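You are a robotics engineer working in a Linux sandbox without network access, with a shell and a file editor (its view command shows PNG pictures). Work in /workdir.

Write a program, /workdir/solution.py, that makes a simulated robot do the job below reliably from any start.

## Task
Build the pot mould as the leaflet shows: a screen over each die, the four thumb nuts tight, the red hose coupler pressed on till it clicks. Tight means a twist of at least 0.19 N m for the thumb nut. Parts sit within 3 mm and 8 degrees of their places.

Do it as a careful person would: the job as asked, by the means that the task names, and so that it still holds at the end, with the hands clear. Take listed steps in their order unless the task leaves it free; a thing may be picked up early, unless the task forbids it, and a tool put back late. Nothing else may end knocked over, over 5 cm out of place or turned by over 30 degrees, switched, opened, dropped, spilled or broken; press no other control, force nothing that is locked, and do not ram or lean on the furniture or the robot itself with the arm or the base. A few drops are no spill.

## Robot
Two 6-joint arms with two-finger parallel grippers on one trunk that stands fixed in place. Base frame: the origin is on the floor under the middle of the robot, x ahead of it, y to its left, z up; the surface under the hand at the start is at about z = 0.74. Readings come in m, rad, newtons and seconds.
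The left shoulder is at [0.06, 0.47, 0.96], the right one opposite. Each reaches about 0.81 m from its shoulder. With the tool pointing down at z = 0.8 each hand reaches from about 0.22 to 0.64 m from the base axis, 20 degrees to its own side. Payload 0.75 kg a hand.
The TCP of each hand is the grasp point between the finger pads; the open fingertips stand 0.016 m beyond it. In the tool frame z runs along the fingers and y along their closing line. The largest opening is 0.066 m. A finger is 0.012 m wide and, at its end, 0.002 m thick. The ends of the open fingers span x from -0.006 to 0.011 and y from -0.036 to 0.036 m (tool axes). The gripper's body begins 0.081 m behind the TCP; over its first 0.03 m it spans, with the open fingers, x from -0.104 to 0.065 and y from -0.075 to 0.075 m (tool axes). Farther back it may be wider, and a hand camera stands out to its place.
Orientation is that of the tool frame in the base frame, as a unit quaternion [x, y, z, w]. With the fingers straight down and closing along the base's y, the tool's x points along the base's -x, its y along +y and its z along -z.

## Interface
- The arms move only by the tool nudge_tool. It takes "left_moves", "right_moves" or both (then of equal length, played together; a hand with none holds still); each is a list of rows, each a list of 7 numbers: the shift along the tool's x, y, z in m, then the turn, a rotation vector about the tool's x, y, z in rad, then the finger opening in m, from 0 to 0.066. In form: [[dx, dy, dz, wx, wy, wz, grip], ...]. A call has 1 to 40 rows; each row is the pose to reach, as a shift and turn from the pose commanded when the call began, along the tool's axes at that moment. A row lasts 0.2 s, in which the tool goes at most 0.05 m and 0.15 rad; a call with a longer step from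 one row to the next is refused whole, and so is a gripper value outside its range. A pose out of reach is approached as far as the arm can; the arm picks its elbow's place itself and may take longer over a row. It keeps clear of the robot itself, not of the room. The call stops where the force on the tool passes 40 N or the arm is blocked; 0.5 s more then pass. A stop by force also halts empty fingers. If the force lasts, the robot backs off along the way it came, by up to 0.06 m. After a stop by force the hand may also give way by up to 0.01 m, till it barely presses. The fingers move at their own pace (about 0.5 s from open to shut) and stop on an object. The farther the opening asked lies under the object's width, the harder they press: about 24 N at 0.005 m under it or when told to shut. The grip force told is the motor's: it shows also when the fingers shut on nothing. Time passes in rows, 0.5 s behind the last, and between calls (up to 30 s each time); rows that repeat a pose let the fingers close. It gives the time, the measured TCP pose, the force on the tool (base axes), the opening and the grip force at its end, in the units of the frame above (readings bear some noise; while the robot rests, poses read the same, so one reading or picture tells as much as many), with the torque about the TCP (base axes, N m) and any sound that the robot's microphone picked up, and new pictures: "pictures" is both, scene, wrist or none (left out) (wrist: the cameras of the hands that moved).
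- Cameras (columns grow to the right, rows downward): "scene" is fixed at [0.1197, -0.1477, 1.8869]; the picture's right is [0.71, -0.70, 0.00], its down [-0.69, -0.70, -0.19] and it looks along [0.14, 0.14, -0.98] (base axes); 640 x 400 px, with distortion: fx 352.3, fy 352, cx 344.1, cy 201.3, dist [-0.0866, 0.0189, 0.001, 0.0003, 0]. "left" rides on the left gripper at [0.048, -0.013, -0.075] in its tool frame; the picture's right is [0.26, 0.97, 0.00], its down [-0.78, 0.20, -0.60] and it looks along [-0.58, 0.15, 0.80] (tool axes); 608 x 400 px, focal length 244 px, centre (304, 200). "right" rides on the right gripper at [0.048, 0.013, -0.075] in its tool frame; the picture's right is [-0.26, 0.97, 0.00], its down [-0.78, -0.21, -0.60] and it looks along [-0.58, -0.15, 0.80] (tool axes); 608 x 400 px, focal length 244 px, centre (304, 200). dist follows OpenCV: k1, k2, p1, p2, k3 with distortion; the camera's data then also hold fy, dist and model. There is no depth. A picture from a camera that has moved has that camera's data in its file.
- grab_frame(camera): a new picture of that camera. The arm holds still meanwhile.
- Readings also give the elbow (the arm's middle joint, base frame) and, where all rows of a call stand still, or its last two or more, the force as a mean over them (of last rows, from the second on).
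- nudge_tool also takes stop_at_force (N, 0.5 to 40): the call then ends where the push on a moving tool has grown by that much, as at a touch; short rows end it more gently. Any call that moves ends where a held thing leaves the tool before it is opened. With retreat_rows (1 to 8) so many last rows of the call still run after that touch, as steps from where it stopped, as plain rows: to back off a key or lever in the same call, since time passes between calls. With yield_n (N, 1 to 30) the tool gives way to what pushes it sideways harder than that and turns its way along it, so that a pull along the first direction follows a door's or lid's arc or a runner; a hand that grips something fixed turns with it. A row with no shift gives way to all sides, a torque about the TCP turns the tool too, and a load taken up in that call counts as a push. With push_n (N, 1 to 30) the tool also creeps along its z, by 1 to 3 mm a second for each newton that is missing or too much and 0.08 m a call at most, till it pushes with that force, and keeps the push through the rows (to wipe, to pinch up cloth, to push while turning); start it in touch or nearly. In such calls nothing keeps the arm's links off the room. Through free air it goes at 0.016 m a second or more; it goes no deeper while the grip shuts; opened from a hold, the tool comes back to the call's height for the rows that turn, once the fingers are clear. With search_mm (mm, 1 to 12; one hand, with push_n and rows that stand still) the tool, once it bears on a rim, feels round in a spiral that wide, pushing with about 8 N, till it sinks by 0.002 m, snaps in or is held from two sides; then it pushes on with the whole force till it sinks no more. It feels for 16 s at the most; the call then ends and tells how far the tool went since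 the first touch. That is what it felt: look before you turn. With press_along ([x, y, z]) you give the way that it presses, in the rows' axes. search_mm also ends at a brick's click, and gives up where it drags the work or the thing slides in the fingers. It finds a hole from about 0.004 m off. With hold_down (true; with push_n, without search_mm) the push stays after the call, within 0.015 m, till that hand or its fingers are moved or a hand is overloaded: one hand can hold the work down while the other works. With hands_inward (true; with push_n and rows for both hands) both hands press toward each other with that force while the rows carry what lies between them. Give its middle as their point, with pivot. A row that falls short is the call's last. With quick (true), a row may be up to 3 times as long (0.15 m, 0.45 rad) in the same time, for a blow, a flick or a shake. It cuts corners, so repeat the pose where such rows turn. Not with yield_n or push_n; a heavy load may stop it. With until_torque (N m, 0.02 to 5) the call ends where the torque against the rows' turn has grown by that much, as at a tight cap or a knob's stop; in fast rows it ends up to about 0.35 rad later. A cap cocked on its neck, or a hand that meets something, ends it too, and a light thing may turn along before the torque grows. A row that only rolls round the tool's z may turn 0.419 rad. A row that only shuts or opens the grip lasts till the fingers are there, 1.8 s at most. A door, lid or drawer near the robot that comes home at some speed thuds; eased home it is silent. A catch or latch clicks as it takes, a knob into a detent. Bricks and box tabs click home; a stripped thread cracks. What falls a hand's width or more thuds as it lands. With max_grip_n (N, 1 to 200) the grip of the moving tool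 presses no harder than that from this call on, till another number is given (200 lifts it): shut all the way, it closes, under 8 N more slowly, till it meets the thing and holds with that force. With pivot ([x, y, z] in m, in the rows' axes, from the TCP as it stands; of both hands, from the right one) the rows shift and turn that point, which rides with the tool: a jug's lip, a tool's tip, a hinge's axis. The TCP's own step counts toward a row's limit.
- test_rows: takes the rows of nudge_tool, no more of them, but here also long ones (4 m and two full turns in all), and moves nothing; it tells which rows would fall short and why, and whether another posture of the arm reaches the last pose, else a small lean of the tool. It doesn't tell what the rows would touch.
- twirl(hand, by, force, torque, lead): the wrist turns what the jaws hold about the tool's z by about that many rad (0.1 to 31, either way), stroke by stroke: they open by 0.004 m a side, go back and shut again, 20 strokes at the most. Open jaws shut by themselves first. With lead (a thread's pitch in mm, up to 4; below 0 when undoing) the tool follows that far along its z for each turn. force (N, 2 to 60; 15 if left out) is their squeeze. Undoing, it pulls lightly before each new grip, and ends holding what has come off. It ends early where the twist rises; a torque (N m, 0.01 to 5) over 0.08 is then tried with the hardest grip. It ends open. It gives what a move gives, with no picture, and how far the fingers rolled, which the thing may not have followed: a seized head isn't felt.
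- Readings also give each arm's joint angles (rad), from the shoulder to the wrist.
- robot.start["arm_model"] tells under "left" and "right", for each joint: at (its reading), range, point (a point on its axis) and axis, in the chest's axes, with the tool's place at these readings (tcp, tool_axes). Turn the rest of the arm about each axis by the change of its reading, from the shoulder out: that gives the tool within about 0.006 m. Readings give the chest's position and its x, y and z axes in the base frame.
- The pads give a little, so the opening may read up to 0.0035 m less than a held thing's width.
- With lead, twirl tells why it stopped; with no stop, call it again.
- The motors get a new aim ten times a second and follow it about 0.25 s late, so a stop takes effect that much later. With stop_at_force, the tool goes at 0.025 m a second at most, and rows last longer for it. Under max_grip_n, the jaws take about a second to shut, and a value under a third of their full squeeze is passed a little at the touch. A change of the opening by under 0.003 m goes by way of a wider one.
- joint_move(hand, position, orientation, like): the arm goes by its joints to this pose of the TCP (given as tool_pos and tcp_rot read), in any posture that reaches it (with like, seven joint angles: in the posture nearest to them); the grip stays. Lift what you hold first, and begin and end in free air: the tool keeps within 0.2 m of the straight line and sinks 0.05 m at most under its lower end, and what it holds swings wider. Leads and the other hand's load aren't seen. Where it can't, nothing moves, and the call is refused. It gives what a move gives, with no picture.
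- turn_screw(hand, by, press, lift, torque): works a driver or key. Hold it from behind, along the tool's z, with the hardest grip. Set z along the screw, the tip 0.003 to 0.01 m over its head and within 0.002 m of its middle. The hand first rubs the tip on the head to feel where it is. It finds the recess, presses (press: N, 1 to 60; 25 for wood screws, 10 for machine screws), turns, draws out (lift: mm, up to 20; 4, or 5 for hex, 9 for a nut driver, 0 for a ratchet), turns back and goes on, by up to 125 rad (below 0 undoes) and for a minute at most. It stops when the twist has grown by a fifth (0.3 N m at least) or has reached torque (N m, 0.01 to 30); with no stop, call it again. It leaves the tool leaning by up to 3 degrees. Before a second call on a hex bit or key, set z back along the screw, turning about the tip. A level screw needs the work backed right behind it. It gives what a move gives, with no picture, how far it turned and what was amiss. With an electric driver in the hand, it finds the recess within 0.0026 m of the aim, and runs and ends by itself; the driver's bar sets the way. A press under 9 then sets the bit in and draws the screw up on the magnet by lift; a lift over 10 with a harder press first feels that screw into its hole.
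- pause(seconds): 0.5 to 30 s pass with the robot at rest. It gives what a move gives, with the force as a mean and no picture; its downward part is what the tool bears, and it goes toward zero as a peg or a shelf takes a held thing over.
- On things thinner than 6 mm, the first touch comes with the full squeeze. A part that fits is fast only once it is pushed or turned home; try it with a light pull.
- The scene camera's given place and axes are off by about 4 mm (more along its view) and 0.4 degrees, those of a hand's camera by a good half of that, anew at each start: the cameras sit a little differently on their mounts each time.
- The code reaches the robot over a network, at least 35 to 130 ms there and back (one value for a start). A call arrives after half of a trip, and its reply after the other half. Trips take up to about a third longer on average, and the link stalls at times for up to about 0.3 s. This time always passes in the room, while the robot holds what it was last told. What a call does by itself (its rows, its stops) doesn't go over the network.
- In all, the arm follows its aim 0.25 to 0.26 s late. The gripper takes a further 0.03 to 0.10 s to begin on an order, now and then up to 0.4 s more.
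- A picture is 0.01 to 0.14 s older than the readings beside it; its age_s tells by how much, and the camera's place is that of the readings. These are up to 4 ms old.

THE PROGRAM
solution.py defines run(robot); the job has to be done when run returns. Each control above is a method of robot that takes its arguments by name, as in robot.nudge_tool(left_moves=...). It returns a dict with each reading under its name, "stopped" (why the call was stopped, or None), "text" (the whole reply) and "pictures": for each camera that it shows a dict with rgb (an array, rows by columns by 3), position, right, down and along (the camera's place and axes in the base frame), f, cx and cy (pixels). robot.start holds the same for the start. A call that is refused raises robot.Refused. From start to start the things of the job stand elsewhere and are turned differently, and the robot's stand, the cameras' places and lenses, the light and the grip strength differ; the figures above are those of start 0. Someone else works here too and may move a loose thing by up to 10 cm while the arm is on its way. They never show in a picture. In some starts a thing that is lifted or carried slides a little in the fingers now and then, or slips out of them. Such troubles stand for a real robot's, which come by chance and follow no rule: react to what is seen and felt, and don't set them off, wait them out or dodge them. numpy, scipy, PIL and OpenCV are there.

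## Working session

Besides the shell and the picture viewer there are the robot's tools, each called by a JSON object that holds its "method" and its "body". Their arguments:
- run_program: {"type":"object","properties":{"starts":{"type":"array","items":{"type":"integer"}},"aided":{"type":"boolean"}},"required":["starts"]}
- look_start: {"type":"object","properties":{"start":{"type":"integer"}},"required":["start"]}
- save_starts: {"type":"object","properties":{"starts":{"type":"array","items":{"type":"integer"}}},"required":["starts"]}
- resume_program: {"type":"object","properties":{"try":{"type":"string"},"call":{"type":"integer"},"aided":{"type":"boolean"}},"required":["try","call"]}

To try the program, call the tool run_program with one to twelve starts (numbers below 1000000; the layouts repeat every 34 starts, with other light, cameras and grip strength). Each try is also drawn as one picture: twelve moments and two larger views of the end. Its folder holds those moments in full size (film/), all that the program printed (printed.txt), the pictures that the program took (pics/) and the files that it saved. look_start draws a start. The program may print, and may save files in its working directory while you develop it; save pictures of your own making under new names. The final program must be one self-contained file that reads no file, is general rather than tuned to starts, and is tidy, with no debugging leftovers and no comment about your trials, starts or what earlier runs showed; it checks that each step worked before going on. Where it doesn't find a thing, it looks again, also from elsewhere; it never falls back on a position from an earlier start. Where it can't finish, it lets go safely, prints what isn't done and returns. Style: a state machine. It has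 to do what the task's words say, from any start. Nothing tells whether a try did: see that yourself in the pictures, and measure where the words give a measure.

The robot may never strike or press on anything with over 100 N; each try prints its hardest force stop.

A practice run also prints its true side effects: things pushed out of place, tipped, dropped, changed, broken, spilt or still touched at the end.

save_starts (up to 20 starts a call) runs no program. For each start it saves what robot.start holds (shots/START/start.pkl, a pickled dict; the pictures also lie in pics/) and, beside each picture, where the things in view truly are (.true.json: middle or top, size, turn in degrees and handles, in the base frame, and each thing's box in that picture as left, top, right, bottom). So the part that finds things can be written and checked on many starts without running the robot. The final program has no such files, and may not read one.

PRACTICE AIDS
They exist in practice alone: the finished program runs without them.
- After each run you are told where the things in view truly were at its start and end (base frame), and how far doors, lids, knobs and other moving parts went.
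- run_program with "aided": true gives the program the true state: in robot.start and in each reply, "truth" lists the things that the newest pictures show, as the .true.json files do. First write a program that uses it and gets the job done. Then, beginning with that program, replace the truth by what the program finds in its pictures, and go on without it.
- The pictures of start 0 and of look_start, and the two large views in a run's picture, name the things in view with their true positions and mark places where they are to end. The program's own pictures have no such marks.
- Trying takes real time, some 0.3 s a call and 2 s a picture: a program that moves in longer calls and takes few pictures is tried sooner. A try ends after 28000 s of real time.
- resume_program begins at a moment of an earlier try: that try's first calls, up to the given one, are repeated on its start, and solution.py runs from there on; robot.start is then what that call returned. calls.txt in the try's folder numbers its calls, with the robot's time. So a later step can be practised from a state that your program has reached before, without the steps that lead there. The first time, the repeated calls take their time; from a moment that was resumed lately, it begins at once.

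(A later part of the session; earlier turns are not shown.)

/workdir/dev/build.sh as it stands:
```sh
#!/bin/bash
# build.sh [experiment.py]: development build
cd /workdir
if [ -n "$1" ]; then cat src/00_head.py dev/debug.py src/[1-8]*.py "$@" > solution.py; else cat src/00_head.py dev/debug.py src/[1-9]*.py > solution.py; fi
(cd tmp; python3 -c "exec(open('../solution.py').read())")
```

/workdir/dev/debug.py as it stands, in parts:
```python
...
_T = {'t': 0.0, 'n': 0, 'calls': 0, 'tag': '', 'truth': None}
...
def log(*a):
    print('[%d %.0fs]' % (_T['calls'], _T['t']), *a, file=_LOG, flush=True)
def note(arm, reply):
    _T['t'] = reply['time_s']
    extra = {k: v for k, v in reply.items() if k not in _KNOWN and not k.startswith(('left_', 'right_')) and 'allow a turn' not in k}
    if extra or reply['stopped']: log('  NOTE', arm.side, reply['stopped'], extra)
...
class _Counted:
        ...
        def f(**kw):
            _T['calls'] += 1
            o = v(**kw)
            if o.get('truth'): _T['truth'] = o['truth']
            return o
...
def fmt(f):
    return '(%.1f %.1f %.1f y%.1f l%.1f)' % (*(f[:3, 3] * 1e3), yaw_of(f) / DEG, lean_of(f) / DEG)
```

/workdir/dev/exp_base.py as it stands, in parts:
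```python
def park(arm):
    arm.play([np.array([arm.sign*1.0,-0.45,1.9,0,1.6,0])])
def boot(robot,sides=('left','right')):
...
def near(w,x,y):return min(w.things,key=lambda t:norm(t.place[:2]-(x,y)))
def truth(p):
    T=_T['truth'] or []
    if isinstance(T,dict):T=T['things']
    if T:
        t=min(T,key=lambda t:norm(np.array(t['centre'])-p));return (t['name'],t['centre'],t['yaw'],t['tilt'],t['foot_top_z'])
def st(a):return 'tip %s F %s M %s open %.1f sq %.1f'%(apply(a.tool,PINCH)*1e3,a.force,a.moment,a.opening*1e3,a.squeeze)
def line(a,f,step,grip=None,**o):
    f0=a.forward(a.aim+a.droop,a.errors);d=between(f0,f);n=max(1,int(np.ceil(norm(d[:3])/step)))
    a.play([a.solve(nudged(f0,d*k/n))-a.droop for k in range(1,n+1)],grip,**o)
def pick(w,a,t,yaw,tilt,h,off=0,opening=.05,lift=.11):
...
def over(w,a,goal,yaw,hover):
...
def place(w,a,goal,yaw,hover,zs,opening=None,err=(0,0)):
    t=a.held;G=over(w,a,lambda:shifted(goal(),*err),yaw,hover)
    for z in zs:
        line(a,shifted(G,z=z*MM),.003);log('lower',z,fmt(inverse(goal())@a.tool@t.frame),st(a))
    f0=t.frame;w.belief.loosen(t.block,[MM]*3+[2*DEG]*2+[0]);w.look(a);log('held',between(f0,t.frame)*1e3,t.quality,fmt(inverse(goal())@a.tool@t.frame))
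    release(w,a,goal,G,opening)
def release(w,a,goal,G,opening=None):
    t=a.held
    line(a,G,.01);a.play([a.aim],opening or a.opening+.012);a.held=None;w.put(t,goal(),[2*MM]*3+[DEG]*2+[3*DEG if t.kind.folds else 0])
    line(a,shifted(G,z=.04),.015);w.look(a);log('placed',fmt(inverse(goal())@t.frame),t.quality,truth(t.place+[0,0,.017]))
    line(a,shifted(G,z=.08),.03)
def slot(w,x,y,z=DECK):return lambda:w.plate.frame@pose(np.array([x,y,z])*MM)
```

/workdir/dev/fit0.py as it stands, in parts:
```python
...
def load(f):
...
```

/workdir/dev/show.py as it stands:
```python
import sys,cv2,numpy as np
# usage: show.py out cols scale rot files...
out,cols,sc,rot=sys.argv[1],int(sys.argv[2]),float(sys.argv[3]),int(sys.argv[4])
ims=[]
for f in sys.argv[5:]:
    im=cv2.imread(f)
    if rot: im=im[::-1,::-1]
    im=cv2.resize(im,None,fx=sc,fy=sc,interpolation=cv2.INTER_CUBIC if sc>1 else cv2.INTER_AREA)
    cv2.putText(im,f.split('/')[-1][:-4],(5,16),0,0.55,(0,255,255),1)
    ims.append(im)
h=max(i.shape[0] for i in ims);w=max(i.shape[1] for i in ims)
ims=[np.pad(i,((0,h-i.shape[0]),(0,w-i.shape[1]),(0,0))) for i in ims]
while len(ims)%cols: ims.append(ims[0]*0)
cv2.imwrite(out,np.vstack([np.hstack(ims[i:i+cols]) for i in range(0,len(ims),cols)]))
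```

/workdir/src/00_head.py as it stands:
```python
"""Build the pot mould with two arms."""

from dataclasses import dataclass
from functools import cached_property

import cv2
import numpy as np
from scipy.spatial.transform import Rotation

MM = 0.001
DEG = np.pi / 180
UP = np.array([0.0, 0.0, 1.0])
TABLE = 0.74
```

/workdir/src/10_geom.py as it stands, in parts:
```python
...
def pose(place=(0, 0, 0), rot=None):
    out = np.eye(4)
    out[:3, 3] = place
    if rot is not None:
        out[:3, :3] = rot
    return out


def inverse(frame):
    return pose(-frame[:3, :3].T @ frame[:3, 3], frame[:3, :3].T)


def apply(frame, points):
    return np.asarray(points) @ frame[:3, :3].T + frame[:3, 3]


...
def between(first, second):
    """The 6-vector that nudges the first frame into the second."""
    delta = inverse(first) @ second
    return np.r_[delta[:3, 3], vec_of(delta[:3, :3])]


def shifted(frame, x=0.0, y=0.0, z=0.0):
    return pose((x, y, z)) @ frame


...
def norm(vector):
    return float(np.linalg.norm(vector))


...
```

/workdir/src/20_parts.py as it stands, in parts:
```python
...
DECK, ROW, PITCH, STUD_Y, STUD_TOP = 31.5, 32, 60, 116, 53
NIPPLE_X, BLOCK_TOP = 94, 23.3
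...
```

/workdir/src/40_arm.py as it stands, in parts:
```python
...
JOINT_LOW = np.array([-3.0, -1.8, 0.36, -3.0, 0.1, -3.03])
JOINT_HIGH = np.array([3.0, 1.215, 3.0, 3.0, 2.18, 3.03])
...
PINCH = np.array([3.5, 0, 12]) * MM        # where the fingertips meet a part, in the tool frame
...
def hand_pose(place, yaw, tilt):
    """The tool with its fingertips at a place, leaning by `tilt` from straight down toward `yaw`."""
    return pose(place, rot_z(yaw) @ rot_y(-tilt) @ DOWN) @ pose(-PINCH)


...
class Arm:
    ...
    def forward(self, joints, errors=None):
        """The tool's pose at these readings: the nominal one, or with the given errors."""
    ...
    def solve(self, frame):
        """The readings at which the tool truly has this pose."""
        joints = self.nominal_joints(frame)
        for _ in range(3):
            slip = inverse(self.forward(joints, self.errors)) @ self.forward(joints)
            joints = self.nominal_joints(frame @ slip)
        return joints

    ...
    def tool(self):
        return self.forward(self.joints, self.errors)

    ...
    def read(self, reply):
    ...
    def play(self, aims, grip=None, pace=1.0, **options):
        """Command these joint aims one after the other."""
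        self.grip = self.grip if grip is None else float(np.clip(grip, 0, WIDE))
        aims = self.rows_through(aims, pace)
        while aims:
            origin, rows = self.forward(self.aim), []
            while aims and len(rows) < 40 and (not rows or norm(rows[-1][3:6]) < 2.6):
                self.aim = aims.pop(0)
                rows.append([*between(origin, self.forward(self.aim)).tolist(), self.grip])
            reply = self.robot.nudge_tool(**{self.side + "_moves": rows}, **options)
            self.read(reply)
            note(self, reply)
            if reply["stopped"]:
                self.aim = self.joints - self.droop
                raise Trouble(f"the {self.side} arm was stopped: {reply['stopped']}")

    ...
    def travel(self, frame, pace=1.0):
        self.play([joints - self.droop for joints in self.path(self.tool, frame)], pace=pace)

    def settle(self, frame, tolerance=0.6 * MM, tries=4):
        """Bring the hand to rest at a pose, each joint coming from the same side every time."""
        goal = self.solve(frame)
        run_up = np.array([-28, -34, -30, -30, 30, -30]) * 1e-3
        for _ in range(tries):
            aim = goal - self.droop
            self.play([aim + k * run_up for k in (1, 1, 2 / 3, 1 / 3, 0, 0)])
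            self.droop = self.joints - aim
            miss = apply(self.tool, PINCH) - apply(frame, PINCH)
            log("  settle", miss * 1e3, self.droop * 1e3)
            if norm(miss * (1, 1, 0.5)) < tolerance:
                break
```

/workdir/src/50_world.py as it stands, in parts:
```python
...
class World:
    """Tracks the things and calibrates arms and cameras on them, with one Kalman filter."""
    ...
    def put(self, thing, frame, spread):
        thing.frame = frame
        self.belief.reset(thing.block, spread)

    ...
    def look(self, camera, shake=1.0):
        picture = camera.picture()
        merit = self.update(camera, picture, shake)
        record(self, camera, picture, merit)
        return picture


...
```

```bash
cd /workdir && python3 - <<'E'
s=open('src/40_arm.py').read()
a=s.index("    def settle(self")
s=s[:a]+'''    def settle(self, frame, tolerance=0.6 * MM, tries=6):
        """Bring the hand to rest at a pose, correcting the aim by what the joints fall short."""
        goal = self.solve(frame)
        for _ in range(tries):
            self.play([goal - self.droop], pace=0.4)
            self.droop += 0.8 * (self.joints - goal)
            miss = apply(self.tool, PINCH) - apply(frame, PINCH)
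            log("  settle", miss * 1e3)
            if norm(miss * (1, 1, 0.5)) < tolerance:
                break


'''
s=s.replace("""                rows.append([*between""","""                trace(self)
                rows.append([*between""")
open('src/40_arm.py','w').write(s)
s=open('dev/debug.py').read()
s=s.replace("""def note(arm, reply):
""","""_TR = open('trace.txt', 'w')
def trace(arm):
    print('A', arm.side, *arm.aim.round(5), file=_TR)
def note(arm, reply):
    print('R', arm.side, *arm.joints.round(5), *arm.force, *arm.moment, arm.opening, arm.squeeze, _T['calls'], file=_TR, flush=True)
""")
open('dev/debug.py','w').write(s)
E
cat > dev/exp4.py <<'E'
def run(robot):
    robot=_Counted(robot);w=boot(robot,['left']);A,B=w.arms
    A.travel(hand_pose([.48,.1,.86],-45*DEG,15*DEG));q=A.aim.copy();a=np.array([1,1,1,1,1,1.])*.001
    for k in range(5):
        A.play([q+k*a for k in(-40,-40,-20,-10,0,0)]);log((A.joints-q)*1e3)
    t=near(w,.591,.442)
    pick(w,A,t,-90*DEG,20*DEG,.0065,opening=.066,lift=.12);place(w,A,slot(w,ROW,0),-90*DEG,.03,[24,20,16,12,8,4,0,-3],.066)
    t=near(w,.567,.086);pick(w,A,t,-30*DEG,0,.0215,opening=.042)
    g=slot(w,ROW,116,STUD_TOP);G=over(w,A,g,-40*DEG,.008)
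    for z in (3,0,-2,-4):
        line(A,shifted(G,z=z*MM),.003);log('lower',z,fmt(inverse(g())@A.tool@t.frame),st(A))
    for k in range(5):
        r=robot.twirl(hand='left',by=6.28 if k==0 else 20,lead=1.25,torque=.25);A.read(r);note(A,r);log(fmt(inverse(g())@A.tool@t.frame),st(A))
        if k==0:log(r['text'])
        w.look(A);log(truth(g()[:3,3]))
    A.aim=A.joints-A.droop;A.held=None;w.put(t,shifted(g(),z=-.012),[MM,MM,3*MM,0,0,0]);A.grip=.045;line(A,shifted(A.tool,z=.04),.01);w.look(A);log(fmt(inverse(g())@t.frame),t.quality)
    line(A,shifted(A.tool,z=.05),.03)
    t=near(w,.261,.006);pick(w,A,t,-60*DEG,30*DEG,.021,opening=.04)
    g=slot(w,NIPPLE_X,0,BLOCK_TOP);G=over(w,A,g,-45*DEG,.02)
    for z in (12,8,4,0,-4,-8,-12,-16,-20):
        line(A,shifted(G,z=z*MM),.003);log('lower',z,fmt(inverse(g())@A.tool@t.frame),st(A))
        if 'click' in A.reply['text']:log(A.reply['text']);break
    release(w,A,g,G)
E
dev/build.sh dev/exp_base.py dev/exp4.py
```

```text
(no output)
```

{"method": "run_program", "body": {"starts": [0], "aided": true}}

```text
start 0: the program crashed; ended at 520 s after 173 calls; force stops 0; side effects: none; picture: runs/012_start0/film.png
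truly, at the start (base frame, m): round die middle [0.597, 0.214, 0.757], turned -51.0 degrees; round screen middle [0.287, -0.46, 0.758], turned -173.0 degrees; round die middle [0.383, 0.383, 0.757], turned 14.0 degrees; round screen middle [0.456, -0.393, 0.758], turned -97.0 degrees; round die middle [0.273, 0.328, 0.757], turned -56.0 degrees; round screen middle [0.369, -0.38, 0.758], turned 140.0 degrees; round-hole clamp bar middle [0.595, 0.442, 0.745], turned -138.0 degrees; square die middle [0.473, 0.249, 0.757], turned -3.0 degrees; square screen middle [0.356, -0.195, 0.758], turned 74.0 degrees; square die middle [0.348, 0.555, 0.757], turned -160.0 degrees; square screen middle [0.276, -0.222, 0.758], turned -72.0 degrees; square die middle [0.405, 0.266, 0.757], turned 105.0 degrees; square screen middle [0.276, -0.365, 0.758], turned -99.0 degrees; square-hole clamp bar middle [0.575, -0.225, 0.745], turned -69.0 degrees; thumb nut middle [0.33, 0.239, 0.754], turned -40.0 degrees; thumb nut middle [0.335, 0.06, 0.754], turned 40.0 degrees
truly, at the end (base frame, m): round die middle [0.597, 0.214, 0.757], turned -51.0 degrees; round screen middle [0.287, -0.46, 0.758], turned -173.0 degrees; round die middle [0.383, 0.383, 0.757], turned 14.0 degrees; round screen middle [0.456, -0.393, 0.758], turned -97.0 degrees; round die middle [0.273, 0.328, 0.757], turned -56.0 degrees; round screen middle [0.369, -0.38, 0.758], turned 140.0 degrees; round-hole clamp bar middle [0.506, 0.025, 0.783], turned 91.0 degrees; square die middle [0.473, 0.249, 0.757], turned -3.0 degrees; square screen middle [0.356, -0.195, 0.758], turned 74.0 degrees; square die middle [0.348, 0.555, 0.757], turned -160.0 degrees; square screen middle [0.276, -0.222, 0.758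], turned -72.0 degrees; square die middle [0.405, 0.266, 0.757], turned 105.0 degrees; square screen middle [0.276, -0.365, 0.758], turned -99.0 degrees; square-hole clamp bar middle [0.575, -0.225, 0.745], turned -69.0 degrees; thumb nut middle [0.33, 0.239, 0.754], turned -40.0 degrees; thumb nut middle [0.335, 0.06, 0.754], turned 40.0 degrees
Traceback (most recent call last):
  File "solution.py", line 1126, in run
    A.aim=A.joints-A.droop;A.held=None;w.put(t,shifted(g(),z=-.012),[MM,MM,3*MM,0,0,0]);A.grip=.045;line(A,shifted(A.tool,z=.04),.01);w.look(A);log(fmt(inverse(g())@t.frame),t.quality)
                                                                                                    ~~~~^^^^^^^^^^^^^^^^^^^^^^^^^^^^^
  File "solution.py", line 1079, in line
    a.play([a.solve(nudged(f0,d*k/n))-a.droop for k in range(1,n+1)],grip,**o)
    ~~~~~~^^^^^^^^^^^^^^^^^^^^^^^^^^^^^^^^^^^^^^^^^^^^^^^^^^^^^^^^^^^^^^^^^^^^
  File "solution.py", line 739, in play
    reply = self.robot.nudge_tool(**{self.side + "_moves": rows}, **options)
  File "solution.py", line 56, in f
    o = v(**kw)
Refused: row 1 steps farther than a row can; nothing moved
```

```bash
cd /workdir; cat > dev/lg.sh <<'E'
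#!/bin/bash
# lg.sh run from-pattern
sed -n "/$2/,\$p" /workdir/runs/$1*/log.txt | tr -s ' ' | sed 's/^\[\([0-9]*\)[^]]*\] /\1 /'
E
chmod +x dev/lg.sh; dev/lg.sh 012 '^\[23 ' | grep -v look | cut -c1-330
```

```text
(no output)
```

```bash
cd /workdir && dev/lg.sh 012 '^\[24 ' | cut -c1-300 | head -130
```

```text
24 [ -4.89 -0.83 -15.61 -9.81 11.31 -4.15]
25 [-2.17 -2.33 -5.35 -9.9 -0.67 -2.15]
26 [ -1.65 0.73 -13.78 -10.74 2.35 0.85]
27 [ -4.5 -2.68 -11.71 -10. 7.17 -6.15]
28 [-5.1 -4.5 -6.85 -9.88 2.38 -4.15]
30 look v0030_l merit 0.19 shake 0.0mm 0.00deg bar2:0.20/0.57
30 seen round-hole bar (590.1 440.8 740.0 y131.9 l0.0) 0.1963620756758901
31 settle [-0.17 -3.3 0.08]
32 settle [ 0.39 -2.39 -0.25]
33 settle [ 0.15 0.06 -0.49]
34 look v0034_l merit 0.18 shake 0.0mm 0.00deg bar2:0.19/0.63
34 seen (590.1 440.8 740.0 y131.9 l0.0) 0.18733568777148893 ('round-hole clamp bar', [0.595, 0.442, 0.745], -138.0, 0, [0.74, 0.75])
35 settle [-0.74 0.36 -0.09]
36 settle [-0.11 1.39 -0.09]
37 settle [ 0.64 0.67 -0.07]
38 settle [ 0.02 -1.6 -1.64]
39 settle [-0.49 -1.53 -1.72]
40 settle [-1.36 -0.5 -1.92]
41 down tip [588.33 440.82 749.14] F [-3.9 -0.2 3.5] M [-0.12 0.02 -0.09] open 65.7 sq 0.0 [590.05 440.82 746.5 ]
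42 shut tip [589.71 440.79 749.08] F [-1.3 0.5 2. ] M [-0.14 0.1 -0.08] open 56.7 sq 24.4
43 up tip [581.97 441.9 846.01] F [-0.1 -1. -4.2] M [ 0.03 0. -0.01] open 56.7 sq 23.6
44 look v0044_l merit 0.48 shake 0.0mm 0.00deg
44 held [ 0.01 0.39 2.65 -14.01 -124.79 -8.01] 0.4905431630827573 (581.8 441.7 839.6 y131.9 l8.8) ('round-hole clamp bar', [0.586, 0.449, 0.842], -138.0, 2, [0.834, 0.85])
46 settle [5.71 6.64 2.83]
47 settle [ 2.18 2.64 -1.16]
48 settle [-0.62 0.87 -3.64]
49 settle [-2.14 0.64 -2.54]
50 settle [-1.11 -0.53 0.85]
51 look v0051_l merit 0.64 shake 0.4mm 0.14deg
51 held [-0.03 -0. -0.02 -0.56 -4.32 0.11] 0.5112811655193258
52 settle [1.34 0.43 2.46]
53 settle [ 2.29 -1.35 2.72]
54 settle [ 1.04 -0.72 0.62]
55 settle [-2.75 1.95 -4.38]
56 settle [-1.26 0.5 -4.32]
57 settle [-1.55 0.69 -4.5 ]
58 look v0058_l merit 0.67 shake 0.3mm 0.14deg
58 over (-1.5 0.9 25.4 y-0.0 l0.5) ('round-hole clamp bar', [0.477, 0.027, 0.802], 90.0, 8, [0.793, 0.812])
59 lower 24 (-0.7 0.0 26.5 y0.1 l0.3) tip [473.27 28.71 804.34] F [-3.3 3.2 -3.2] M [ 0.01 0.03 -0.05] open 56.7 sq 24.1
60 lower 20 (1.0 -1.2 27.3 y0.2 l0.3) tip [474.93 27.52 805.2 ] F [-2.9 2.1 -2. ] M [ 0.03 0.01 -0.01] open 56.7 sq 24.1
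61 lower 16 (1.6 -1.2 23.7 y0.3 l0.3) tip [475.54 27.5 801.59] F [-3.6 2. -1.7] M [ 0.03 0.01 -0.01] open 56.7 sq 23.3
62 lower 12 (2.3 -1.8 22.5 y0.4 l0.5) tip [476.18 26.89 800.43] F [-3.5 2.2 -0.7] M [0.17 0.02 0.04] open 56.7 sq 23.9
63 lower 8 (3.1 -2.8 22.5 y0.5 l0.8) tip [477. 25.91 800.38] F [-2.9 4.3 3.2] M [0.2 0.05 0.05] open 56.7 sq 23.8
64 lower 4 (4.8 -3.9 22.3 y0.6 l1.4) tip [478.6 24.93 800.2 ] F [-1.9 3.7 5.1] M [ 0.16 0.05 -0.01] open 56.7 sq 23.9
65 lower 0 (5.6 -5.4 22.1 y0.5 l1.8) tip [479.42 23.48 799.97] F [-1.1 1.7 6.5] M [ 0.18 0.07 -0.03] open 56.7 sq 24.1
66 lower -3 (6.1 -6.0 21.8 y0.6 l2.0) tip [479.91 22.86 799.71] F [-1.8 3.1 9.3] M [ 0.13 0.09 -0.02] open 56.7 sq 23.7
67 look v0067_l merit 0.67 shake 0.2mm 0.09deg
67 held [ 0.28 -0.48 0.94 20.98 102.47 -0.04] 0.5612334778280272 (6.5 -6.5 22.7 y0.5 l4.5)
71 look v0071_l merit 0.46 shake 0.4mm 0.11deg bar2:0.05/0.62
71 placed (-0.0 0.0 0.0 y0.0 l0.0) 0.05452172610254314 ('round-hole clamp bar', [0.506, 0.021, 0.783], 91.0, 30, [0.761, 0.805])
74 look v0074_l merit 0.29 shake 1.0mm 0.25deg bar2:0.01/0.37 die6:0.12/0.42
74 seen thumb nut (569.2 85.5 740.0 y-0.0 l0.0) 0.7311808669901011
75 settle [-50.84 29.74 12.62]
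76 settle [-51.97 33.78 8.41]
77 settle [-45.63 34.41 10.16]
78 settle [-46.12 35.06 9.98]
79 settle [-44.89 34.64 7.47]
80 settle [-43.88 33.29 9.29]
81 look v0081_l merit 0.37 shake 1.0mm 0.27deg
81 seen (569.7 85.6 740.0 y-0.0 l0.0) 0.7330302955389795 ('round-hole clamp bar', [0.506, 0.024, 0.783], 91.0, 31, [0.762, 0.805])
82 settle [-43.55 34.15 14.21]
83 settle [-43.7 34.18 16.23]
84 settle [-45.49 35.35 15.63]
85 settle [-47.35 36.84 16.47]
86 settle [-49.76 37.04 16.38]
87 settle [-47.12 32.98 9.61]
90 NOTE left None {'left hand out of reach, approached as far as the arm can': 'row 7 (row 7: joint 5 at its end (1 is at the shoulder); short by 0.004 m and 0.0 rad)'}
92 NOTE left None {'left hand out of reach, approached as far as the arm can': 'row 20 (row 20: the arm is stretched; short by 0.021 m and 0.087 rad)'}
93 NOTE left None {'left hand out of reach, approached as far as the arm can': 'row 18 (row 18: joint 4 at its end (1 is at the shoulder); short by 0.002 m and 0.07 rad)'}
94 NOTE left None {'left hand out of reach, approached as far as the arm can': 'row 3 (row 3: joint 4 at its end (1 is at the shoulder); short by 0.009 m and 0.0 rad)'}
95 NOTE left None {'left hand out of reach, approached as far as the arm can': 'row 3 (row 3: joint 4 at its end (1 is at the shoulder); short by 0.009 m and 0.017 rad)'}
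96 NOTE left None {'left hand out of reach, approached as far as the arm can': 'row 1 (row 1: joint 4 at its end (1 is at the shoulder); short by 0.005 m and 0.035 rad)'}
96 down tip [ 268.92 587.72 1729.48] F [ 4. -5.9 0.9] M [0.2 0.13 0.75] open 42.3 sq 0.0 [569.7 85.59 761.5 ]
97 shut tip [ 269.5 587.69 1728.78] F [ 3.4 -5. 1.1] M [0.21 0.15 0.8 ] open 0.0 sq 17.7
98 NOTE left None {'left hand out of reach, approached as far as the arm can': 'row 1 (row 1: the arm is stretched; short by 0.034 m and 0.105 rad)'}
99 NOTE left None {'left hand out of reach, approached as far as the arm can': 'row 1 (row 1: joint 4 at its end (1 is at the shoulder); short by 0.016 m and 0.07 rad)'}
100 NOTE left None {'left hand out of reach, approached as far as the arm can': 'row 1 (row 1: joint 4 at its end (1 is at the shoulder); short by 0.019 m and 0.017 rad)'}
101 up tip [ 271.18 562.99 1733.45] F [ 2.5 -4. 1.3] M [0.23 0.09 0.71] open 0.0 sq 18.8
102 look v0102_l merit 0.00 shake 0.0mm 0.00deg
102 held [0. 0. 0. 0. 0. 0.] 0.0 (576.4 90.3 731.8 y-2.7 l3.0) ('round-hole clamp bar', [0.506, 0.025, 0.783], 91.0, 31, [0.762, 0.805])
104 NOTE left None {'left hand out of reach, approached as far as the arm can': 'row 4 (row 4: joint 6 at its end (1 is at the shoulder); short by 0.006 m and 0.105 rad)'}
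106 NOTE left None {'left hand out of reach, approached as far as the arm can': 'row 8 (row 8: joint 5 at its end (1 is at the shoulder); short by 0.011 m and 0.087 rad)'}
108 NOTE left None {'left hand out of reach, approached as far as the arm can': 'row 9 (row 9: joint 6 at its end (1 is at the shoulder); short by 0.005 m and 0.122 rad)'}
109 settle [ 283.06 421.78 -217.08]
110 NOTE left None {'left hand out of reach, approached as far as the arm can': 'row 2 (row 2: the arm is stretched; short by 0.005 m and 0.0 rad)'}
110 settle [ 302.8 422.59 -192.12]
111 settle [ 304.6 422.32 -189.6 ]
112 settle [ 305.24 422.49 -189.41]
113 settle [ 304.43 421.85 -188.48]
114 settle [ 308.78 422.4 -189.85]
115 look v0115_l merit 0.00 shake 0.0mm 0.00deg
115 held [0. 0. 0. 0. 0. 0.] 0.0
116 settle [ 308.71 422.4 -181.79]
117 settle [ 308.87 422.41 -181.89]
118 settle [ 308.99 422.53 -181.84]
119 settle [ 303.89 422.57 -180.36]
120 settle [ 304.39 422.69 -180.65]
121 settle [ 305.4 422.57 -180.74]
122 look v0122_l merit 0.00 shake 0.0mm 0.00deg
122 over (298.8 -493.6 977.6 y-33.9 l82.5) ('square-hole clamp bar', [0.575, -0.225, 0.745], -69.0, 0, [0.74, 0.75])
132 lower 3 (308.7 -484.7 983.3 y-32.9 l82.7) tip [ 195.5 633.66 1608.46] F [0.7 0.2 1.4] M [0. 0. 0.02] open 0.0 sq 18.0
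142 lower 0 (323.0 -486.8 960.8 y-32.4 l81.1) tip [ 209.89 635.04 1607.74] F [ 0.5 -0.3 0.9] M [-0.01 0.03 -0.04] open 0.0 sq 17.9
152 lower -2 (312.1 -484.9 978.1 y-32.7 l82.3) tip [ 197.85 633.75 1608.75] F [ 0.3 0.3 -1.5] M [-0.04 -0.02 -0.05] open 0.0 sq 18.2
162 lower -4 (318.0 -482.7 977.6 y-32.3 l82.2) tip [ 201.4 634.37 1607.42] F [ 0.3 -0.2 0.1] M [0. 0.05 0.02] open 0.0 sq 17.9
163 NOTE left the jaws are shut, and hold nothing {'fingers rolled': 0.0, 'strokes': 0}
163 (317.9 -482.8 977.5 y-32.3 l82.2) tip [ 201.39 634.36 1607.45] F [-0.2 -1.2 0.4] M [0.01 0. 0.03] open 0.0 sq 18.9
163 time_s: 511.3
left_tool_pos: [0.2247, 0.6173, 1.6101]
left_tcp_rot: [-0.162, 0.44, 0.818, -0.334]
left_force: [-0.2, -1.2, 0.4]
left_mean force: [0.52, 0.19, 0.49]
left_moment: [0.01, 0.0, 0.03]
left_width: 0.0
left_finger_force: 18.9
left_joint angles: [-0.091, 0.246, 0.0, 0.264, 0.747, -1.325, 1.948]
left_elbow: [0.1881, 0.4805, 1.237]
right_tool_pos: [0.1893, -0.6709, 1.0849]
right_tcp_rot: [0.479, 0.877, -0.008, 0.035]
right_force: [-0.1, 0.3, -0.3]
right_mean force: [0.05, 0.0, 0.0]
right_moment: [-0.07, 0.01, 0.02]
right_width: 0.0659
right_finger_force: 0.2
right_joint angles: [-1.016, -0.438, 0.0, 1.918, 0.019, 1.593, -0.016]
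right_elbow: [0.0211, -0.4069, 1.2585]
chest position: [0.0, -0.0001, 0.9599]
chest axes: [[1.0, 0.0, 0.0], [0.0, 1.0, 0.0], [0.0, 0.0, 1.0]]
fingers rolled: 0.0
strokes: 0
stopped: the jaws are shut, and hold nothing
```

```bash
cd /workdir && R=runs/012_start0; python3 dev/show.py tmp/m.png 2 0.7 0 $R/v0030_l.jpg $R/v0034_l.jpg $R/v0044_l.jpg $R/v0058_l.jpg
```

```text
(no output)
```

View /workdir/tmp/m.png

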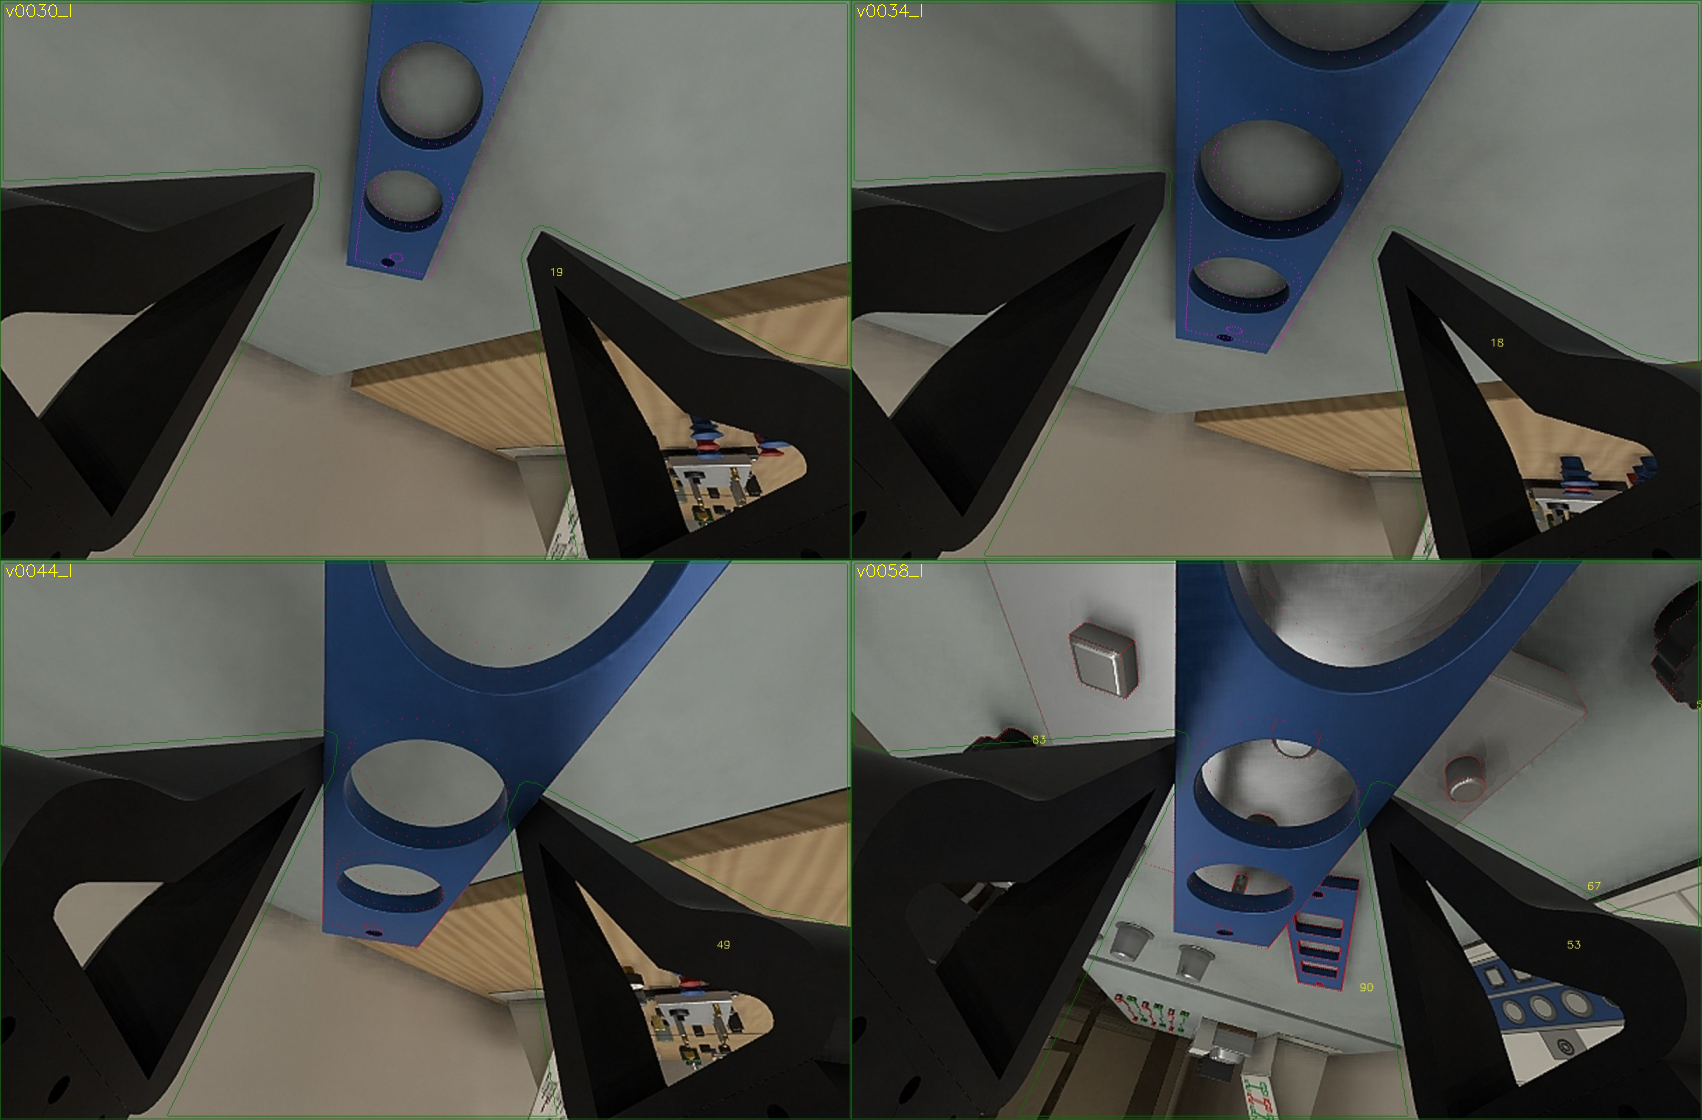

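```bash
cd /workdir && cat > dev/exp5.py <<'E'
def run(robot):
    robot=_Counted(robot);w=World(robot);A,B=w.arms;park(B);rng=np.random.default_rng(0);D=[]
    while len(D)<24:
        h=rng.uniform(-1.1,.3);r=rng.uniform(.3,.72);f=hand_pose(A.shoulder*(1,1,0)+(r*np.cos(h),r*np.sin(h),rng.uniform(.86,.9)),h+rng.uniform(-2.6,2.6),rng.uniform(0,.7))
        q=A.solve(f)
        if (q<JOINT_LOW+.25).any() or (q>JOINT_HIGH-.07).any() or f[0,3]>.6:continue
        if len(D)==16:
            r=robot.joint_move(hand='left',position=f[:3,3].tolist(),orientation=Rotation.from_matrix(f[:3,:3]).as_quat().tolist());A.read(r);note(A,r);log('jm',(A.joints-q)*1e3);A.aim=q
            if abs(A.joints-q).max()>.2:break
        else:A.travel(f)
        E=[]
        for s in (1,-1):
            a=s*np.array([1,-1,1,1,1,1.])*.001
            A.play([q+k*a for k in(-55,-55,-25,-10,0,0)]);E.append(A.joints-q)
        D.append((q,*E,between(A.forward(A.joints),pose(A.reply['left_tool_pos'],Rotation.from_quat(A.reply['left_tcp_rot']).as_matrix()))))
    _pickle.dump(D,open('d.pkl','wb'))
E
dev/build.sh dev/exp_base.py dev/exp5.py
```

```text
(no output)
```

{"method": "run_program", "body": {"starts": [0,10,16], "aided": true}}

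```text
start 0: the program ran to its end; ended at 172 s after 75 calls; force stops 0; side effects: none; picture: runs/013_start0/film.png
truly, at the start (base frame, m): round die middle [0.597, 0.214, 0.757], turned -51.0 degrees; round screen middle [0.287, -0.46, 0.758], turned -173.0 degrees; round die middle [0.383, 0.383, 0.757], turned 14.0 degrees; round screen middle [0.456, -0.393, 0.758], turned -97.0 degrees; round die middle [0.273, 0.328, 0.757], turned -56.0 degrees; round screen middle [0.369, -0.38, 0.758], turned 140.0 degrees; round-hole clamp bar middle [0.595, 0.442, 0.745], turned -138.0 degrees; square die middle [0.473, 0.249, 0.757], turned -3.0 degrees; square screen middle [0.356, -0.195, 0.758], turned 74.0 degrees; square die middle [0.348, 0.555, 0.757], turned -160.0 degrees; square screen middle [0.276, -0.222, 0.758], turned -72.0 degrees; square die middle [0.405, 0.266, 0.757], turned 105.0 degrees; square screen middle [0.276, -0.365, 0.758], turned -99.0 degrees; square-hole clamp bar middle [0.575, -0.225, 0.745], turned -69.0 degrees; thumb nut middle [0.33, 0.239, 0.754], turned -40.0 degrees; thumb nut middle [0.335, 0.06, 0.754], turned 40.0 degrees
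truly, at the end (base frame, m): round die middle [0.597, 0.214, 0.757], turned -51.0 degrees; round screen middle [0.287, -0.46, 0.758], turned -173.0 degrees; round die middle [0.383, 0.383, 0.757], turned 14.0 degrees; round screen middle [0.456, -0.393, 0.758], turned -97.0 degrees; round die middle [0.273, 0.328, 0.757], turned -56.0 degrees; round screen middle [0.369, -0.38, 0.758], turned 140.0 degrees; round-hole clamp bar middle [0.595, 0.442, 0.745], turned -138.0 degrees; square die middle [0.473, 0.249, 0.757], turned -3.0 degrees; square screen middle [0.356, -0.195, 0.758], turned 74.0 degrees; square die middle [0.348, 0.555, 0.757], turned -160.0 degrees; square screen middle [0.276, -0.222, 0.758], turned -72.0 degrees; square die middle [0.405, 0.266, 0.757], turned 105.0 degrees; square screen middle [0.276, -0.365, 0.758], turned -99.0 degrees; square-hole clamp bar middle [0.575, -0.225, 0.745], turned -69.0 degrees; thumb nut middle [0.33, 0.239, 0.754], turned -40.0 degrees; thumb nut middle [0.335, 0.06, 0.754], turned 40.0 degrees

start 10: the program ran to its end; ended at 170 s after 75 calls; force stops 0; side effects: none; picture: runs/013_start10/film.png
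truly, at the start (base frame, m): round die middle [0.434, 0.286, 0.757], turned 72.0 degrees; round screen middle [0.496, -0.136, 0.758], turned 24.0 degrees; round die middle [0.36, 0.276, 0.757], turned 55.0 degrees; round screen middle [0.629, -0.133, 0.758], turned 97.0 degrees; round die middle [0.577, 0.293, 0.757], turned 40.0 degrees; round screen middle [0.48, -0.443, 0.758], turned 115.0 degrees; round-hole clamp bar middle [0.672, 0.262, 0.745], turned 92.0 degrees; square die middle [0.6, 0.207, 0.757], turned -133.0 degrees; square screen middle [0.423, -0.058, 0.758], turned -2.0 degrees; square die middle [0.493, 0.378, 0.757], turned -145.0 degrees; square screen middle [0.388, -0.155, 0.758], turned -94.0 degrees; square die middle [0.506, 0.454, 0.757], turned 115.0 degrees; square screen middle [0.573, -0.258, 0.758], turned -51.0 degrees; square-hole clamp bar middle [0.752, -0.305, 0.745], turned 136.0 degrees; thumb nut middle [0.431, 0.103, 0.754], turned -89.0 degrees; thumb nut middle [0.516, 0.252, 0.754], turned -108.0 degrees
truly, at the end (base frame, m): round die middle [0.434, 0.286, 0.757], turned 72.0 degrees; round screen middle [0.496, -0.136, 0.758], turned 24.0 degrees; round die middle [0.36, 0.276, 0.757], turned 55.0 degrees; round screen middle [0.629, -0.133, 0.758], turned 97.0 degrees; round die middle [0.577, 0.293, 0.757], turned 40.0 degrees; round screen middle [0.48, -0.443, 0.758], turned 115.0 degrees; round-hole clamp bar middle [0.672, 0.262, 0.745], turned 92.0 degrees; square die middle [0.6, 0.207, 0.757], turned -133.0 degrees; square screen middle [0.423, -0.058, 0.758], turned -2.0 degrees; square die middle [0.493, 0.378, 0.757], turned -145.0 degrees; square screen middle [0.388, -0.155, 0.758], turned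 -94.0 degrees; square die middle [0.506, 0.454, 0.757], turned 115.0 degrees; square screen middle [0.573, -0.258, 0.758], turned -51.0 degrees; square-hole clamp bar middle [0.752, -0.305, 0.745], turned 136.0 degrees; thumb nut middle [0.431, 0.103, 0.754], turned -89.0 degrees; thumb nut middle [0.516, 0.252, 0.754], turned -108.0 degrees

start 16: the program ran to its end; ended at 178 s after 75 calls; force stops 0; side effects: none; picture: runs/013_start16/film.png
truly, at the start (base frame, m): round die middle [0.453, 0.081, 0.757], turned -172.0 degrees; round screen middle [0.52, -0.171, 0.758], turned -38.0 degrees; round die middle [0.4, 0.345, 0.757], turned 64.0 degrees; round screen middle [0.491, -0.475, 0.758], turned -95.0 degrees; round die middle [0.587, 0.263, 0.757], turned -51.0 degrees; round screen middle [0.37, -0.093, 0.758], turned -139.0 degrees; round-hole clamp bar middle [0.589, 0.443, 0.745], turned -90.0 degrees; square die middle [0.366, 0.505, 0.757], turned 63.0 degrees; square screen middle [0.629, -0.16, 0.758], turned 155.0 degrees; square die middle [0.369, 0.426, 0.757], turned 121.0 degrees; square screen middle [0.401, -0.234, 0.758], turned 44.0 degrees; square die middle [0.504, 0.371, 0.757], turned -32.0 degrees; square screen middle [0.553, -0.298, 0.758], turned -109.0 degrees; square-hole clamp bar middle [0.735, -0.331, 0.745], turned 141.0 degrees; thumb nut middle [0.673, 0.256, 0.754], turned -164.0 degrees; thumb nut middle [0.665, 0.189, 0.754], turned -179.0 degrees
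truly, at the end (base frame, m): round die middle [0.453, 0.081, 0.757], turned -172.0 degrees; round screen middle [0.52, -0.171, 0.758], turned -38.0 degrees; round die middle [0.4, 0.345, 0.757], turned 64.0 degrees; round screen middle [0.491, -0.475, 0.758], turned -95.0 degrees; round die middle [0.587, 0.263, 0.757], turned -51.0 degrees; round screen middle [0.37, -0.093, 0.758], turned -139.0 degrees; round-hole clamp bar middle [0.589, 0.443, 0.745], turned -90.0 degrees; square die middle [0.366, 0.505, 0.757], turned 63.0 degrees; square screen middle [0.629, -0.16, 0.758], turned 155.0 degrees; square die middle [0.369, 0.426, 0.757], turned 121.0 degrees; square screen middle [0.401, -0.234, 0.758], turned 44.0 degrees; square die middle [0.504, 0.371, 0.757], turned -32.0 degrees; square screen middle [0.553, -0.298, 0.758], turned -109.0 degrees; square-hole clamp bar middle [0.735, -0.331, 0.745], turned 141.0 degrees; thumb nut middle [0.673, 0.256, 0.754], turned -164.0 degrees; thumb nut middle [0.665, 0.189, 0.754], turned -179.0 degrees
```

```bash
cd /workdir; cat runs/01[345]*/log.txt; python3 - <<'E'
import pickle,glob,numpy as np
np.set_printoptions(linewidth=220,suppress=True,precision=2)
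for f in sorted(glob.glob('runs/01[345]*/d.pkl')):
    D=pickle.load(open(f,'rb'));print(f)
    a=np.array([1,-1,1,1,1,1.])
    for q,p,m,k in D: print(*['%5.2f'%x for x in q],'| c',*['%3d'%x for x in (p+m)*500],'| w',*['%3d'%x for x in (m-p)*a*500])
    print(np.array([d[3] for d in D]).std(0)*1e3)
E
```

```text
[52 120s] jm [ 6.64  7.2  17.47 -2.01  3.97 11.74]
[52 118s] jm [ 4.22 10.88 10.9   0.54  9.03  5.74]
[52 124s] jm [ 5.23  8.75 16.07 -6.82  5.19 14.74]
runs/013_start0/d.pkl
-0.08  0.66  1.31 -0.26  1.68  2.68 | c  -2  13   0 -12   0   4 | w   6  11   4   1   4   5
 0.22  0.23  1.89 -0.26  1.47  2.68 | c   1   9   7 -15  -2  13 | w   4   5   3   3   6   7
-1.26 -0.01  2.22  0.53  0.75 -1.33 | c   2   0   0   4   2   0 | w   1   4   6   6   4  -8
-0.29  0.42  1.66  0.42  1.01 -1.52 | c   0   9  -1 -20   1   8 | w   7  11   9   2  -2   8
-0.74  0.71  1.02  0.18  1.58 -2.34 | c  -1  11  -9  -6   5   2 | w   6  11   2   3   7   7
-0.20  0.27  1.80 -0.28  0.92  1.10 | c   1  10   2 -20   1  13 | w   5  11   9  -1   2   5
 0.35  0.51  1.51 -0.40  1.56  2.46 | c   0  14  12 -16  -3  12 | w   4  10   6   5   3   7
 0.08  0.35  1.64 -0.17  1.33  2.43 | c   1  16   1 -19  -1  11 | w   5  10   6   1   2   4
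-0.88  0.52  1.34 -0.04  1.27  1.42 | c   0  11  -8  -2   6   3 | w   6  13   7   1   4   9
-0.58  0.15  2.05  0.14  0.76 -0.55 | c  -1   2  -1 -13   6   5 | w   6   8   7   1   3   4
-0.14  0.16  1.88 -0.06  1.04  0.75 | c   0  12  -1 -18   3   6 | w   4  10   9   3   0   4
-0.15  0.61  1.26  0.30  1.30 -1.68 | c   0  15   0 -19  -1   3 | w   6  13  10   1   0   5
 0.00  0.35  1.71  0.43  1.48 -2.40 | c   1  11   4 -20  -7   8 | w   4  10   7   5   4   6
-0.50  0.31  1.70  0.15  1.26 -2.33 | c  -2   7   0 -10   0   1 | w   7   9   6   2   1  10
-0.22  0.85  0.81 -0.31  1.89  2.48 | c   0  20 -12 -14   7   0 | w   5   7  -2   3   8   5
-0.09  0.30  1.82 -0.23  1.51  2.74 | c   1   8   2 -14   0  10 | w   6   8   5   1   2   5
-0.64  0.39  1.55  0.07  1.03 -0.38 | c  -2  18  11  -1   0   0 | w   4   8   4   7   2   6
-0.30  0.55  1.30  0.07  1.10 -0.37 | c  -3  18  14   2   0  -2 | w   7   8   2   0   6   9
-0.23  0.87  0.74 -0.27  1.64  1.93 | c   0  23  12   3  -3   2 | w   4  12   2   4   4   3
 0.39 -0.22  2.50 -0.76  0.51  1.26 | c  -2   4   8  10   1  -8 | w   4   4   6   7   1  -3
-1.15  0.38  1.70  0.18  0.95 -0.95 | c   0  17   8  -4   0   4 | w   5  10   3   2   4   4
-0.68  0.89  0.81  0.29  1.90 -2.56 | c   0  21  14   0  -5   0 | w   6  19  17   0  -2   2
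-0.81  0.40  1.58  0.31  1.37 -2.22 | c   0  18  11  -3  -4   0 | w   5  13  10   0   2   3
-0.11  0.20  2.06  0.67  0.76 -1.57 | c   0  12   7  -6   2   6 | w   4   8   5   0   4   6
[0.12 0.12 0.07 0.91 0.79 0.96]
runs/013_start10/d.pkl
-0.08  0.66  1.31 -0.26  1.68  2.68 | c   2   9   2 -11   0   6 | w   3  12   7   0   4   4
 0.22  0.23  1.89 -0.26  1.47  2.68 | c   3  11   2 -16  -3  14 | w   3   6   4   0   4   3
-1.26 -0.01  2.22  0.53  0.75 -1.33 | c  -1   2   2  14   0 -18 | w   2   5   4   6   4   0
-0.29  0.42  1.66  0.42  1.01 -1.52 | c  -1   9   0 -17   0   3 | w   4  13   8   2   2   4
-0.74  0.71  1.02  0.18  1.58 -2.34 | c   2   8  -3  -4   1   1 | w   4  14  10   0  -1   4
-0.20  0.27  1.80 -0.28  0.92  1.10 | c   1   8   1 -10   2   7 | w   2   9   3   4   4  -4
 0.35  0.51  1.51 -0.40  1.56  2.46 | c  -3  17   4 -18  -2   3 | w   4   6   0   4   7   4
 0.08  0.35  1.64 -0.17  1.33  2.43 | c   1   4  10 -15   0   8 | w   4  11   9   0   1   8
-0.88  0.52  1.34 -0.04  1.27  1.42 | c   1   6   0   3   0  -3 | w   3  13   9   3   0   5
-0.58  0.15  2.05  0.14  0.76 -0.55 | c   0  -1   3  -9   1   2 | w   3   8   2   5   9   2
-0.14  0.16  1.88 -0.06  1.04  0.75 | c   3   4   5 -14   1   6 | w   5   9   4   0   1   6
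-0.15  0.61  1.26  0.30  1.30 -1.68 | c   1  11   3 -16   0   4 | w   3  15   9   1   3   6
 0.00  0.35  1.71  0.43  1.48 -2.40 | c   0   8   0 -21   0   5 | w   4   9   4   0   5   3
-0.50  0.31  1.70  0.15  1.26 -2.33 | c   4   7  -1 -11  -1   7 | w   6   8   4   2   5   9
-0.22  0.85  0.81 -0.31  1.89  2.48 | c   0  13  -4  -9   1  -1 | w   3   8  -5   4   7   2
-0.09  0.30  1.82 -0.23  1.51  2.74 | c   0   8   0 -13  -2   5 | w   5   9   7   3   2   4
-0.64  0.39  1.55  0.07  1.03 -0.38 | c   0  15  14  -2   1  -2 | w   3  13   6   3   4   2
-0.30  0.55  1.30  0.07  1.10 -0.37 | c  -1  18  13  -2   3   0 | w   6  16   7   0   5  11
-0.23  0.87  0.74 -0.27  1.64  1.93 | c   2  20  15   2  -1   5 | w   5  17  12   2   1   6
 0.39 -0.22  2.50 -0.76  0.51  1.26 | c   1   7   7   8   4  -5 | w   9   3   5   1   7   7
-1.15  0.38  1.70  0.18  0.95 -0.95 | c   2  13  14  -1   1   3 | w   3  10   5   3   5   1
-0.68  0.89  0.81  0.29  1.90 -2.56 | c  -1  22   9  -1  -2   0 | w   4  17  12   2   0   6
-0.81  0.40  1.58  0.31  1.37 -2.22 | c  -2  20  10  -2  -2  -1 | w   2  11   7   1   1   4
-0.11  0.20  2.06  0.67  0.76 -1.57 | c   0  10   8  -5   2   1 | w   3  10   7   3   2   2
[0.09 0.1  0.09 0.82 0.91 0.89]
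runs/013_start16/d.pkl
-0.08  0.66  1.31 -0.26  1.68  2.68 | c  -1  11   0 -13  -2   5 | w   3  14   7   3   3   5
 0.22  0.23  1.89 -0.26  1.47  2.68 | c   0   9   7 -13  -5  11 | w   4   6   3   1   6   4
-1.26 -0.01  2.22  0.53  0.75 -1.33 | c   0   0   2   8   3  -4 | w   3   6   6  -1   1   4
-0.29  0.42  1.66  0.42  1.01 -1.52 | c   0   8   0 -16   2   8 | w   3  12   9   3   0   3
-0.74  0.71  1.02  0.18  1.58 -2.34 | c   0  12  -6  -4   1   3 | w   4  13   5   1   1   6
-0.20  0.27  1.80 -0.28  0.92  1.10 | c   1   7   2 -14   3   7 | w   3  10   7   4   1   2
 0.35  0.51  1.51 -0.40  1.56  2.46 | c   0  14   5 -14   0   7 | w   2  11   6   5   3   2
 0.08  0.35  1.64 -0.17  1.33  2.43 | c   0   9   4 -16  -1   6 | w   3  12   9   1   2   7
-0.88  0.52  1.34 -0.04  1.27  1.42 | c   0   6   0   2   0  -1 | w   4  14  10   1   0   5
-0.58  0.15  2.05  0.14  0.76 -0.55 | c   1   3  -1 -15   1   9 | w   4  10   6   2   4   6
-0.14  0.16  1.88 -0.06  1.04  0.75 | c   0   7   1 -14   0   9 | w   3   9   8   4   0   2
-0.15  0.61  1.26  0.30  1.30 -1.68 | c   0  13  -1 -16   1   6 | w   3  13   9   2   0   4
 0.00  0.35  1.71  0.43  1.48 -2.40 | c   0   7   4 -22  -6   7 | w   4   8   4   2   4   3
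-0.50  0.31  1.70  0.15  1.26 -2.33 | c   1   7  -3 -11   0   3 | w   2   9   6   2   0   4
-0.22  0.85  0.81 -0.31  1.89  2.48 | c   0  14  -3 -10   2   4 | w   4  13   6   1   1   5
-0.09  0.30  1.82 -0.23  1.51  2.74 | c   0   5   3 -11  -4  10 | w   3   9   6   3   4   5
-0.64  0.39  1.55  0.07  1.03 -0.38 | c   0  16  15   0  -2   0 | w   4  11   7   1   2   4
-0.30  0.55  1.30  0.07  1.10 -0.37 | c   0  21   8   0   5   3 | w   3  12   6   2   0   3
-0.23  0.87  0.74 -0.27  1.64  1.93 | c  -1  27   3   3   0  -1 | w   1  12   4   2   2   3
 0.39 -0.22  2.50 -0.76  0.51  1.26 | c   0   9   8   5   1   0 | w   2   6   6  11   2  -7
-1.15  0.38  1.70  0.18  0.95 -0.95 | c   0  18   7  -5   2   3 | w   2  10   6   2   4   3
-0.68  0.89  0.81  0.29  1.90 -2.56 | c   0  23   7  -1  -3   4 | w   3  13   5   4   4   6
-0.81  0.40  1.58  0.31  1.37 -2.22 | c   0  19   4  -3   4   2 | w   4   8   5   0   1   9
-0.11  0.20  2.06  0.67  0.76 -1.57 | c  -1  14  10   0  -1  -5 | w   2  10   6   0   4   9
[0.09 0.12 0.1  0.75 0.93 0.81]
```

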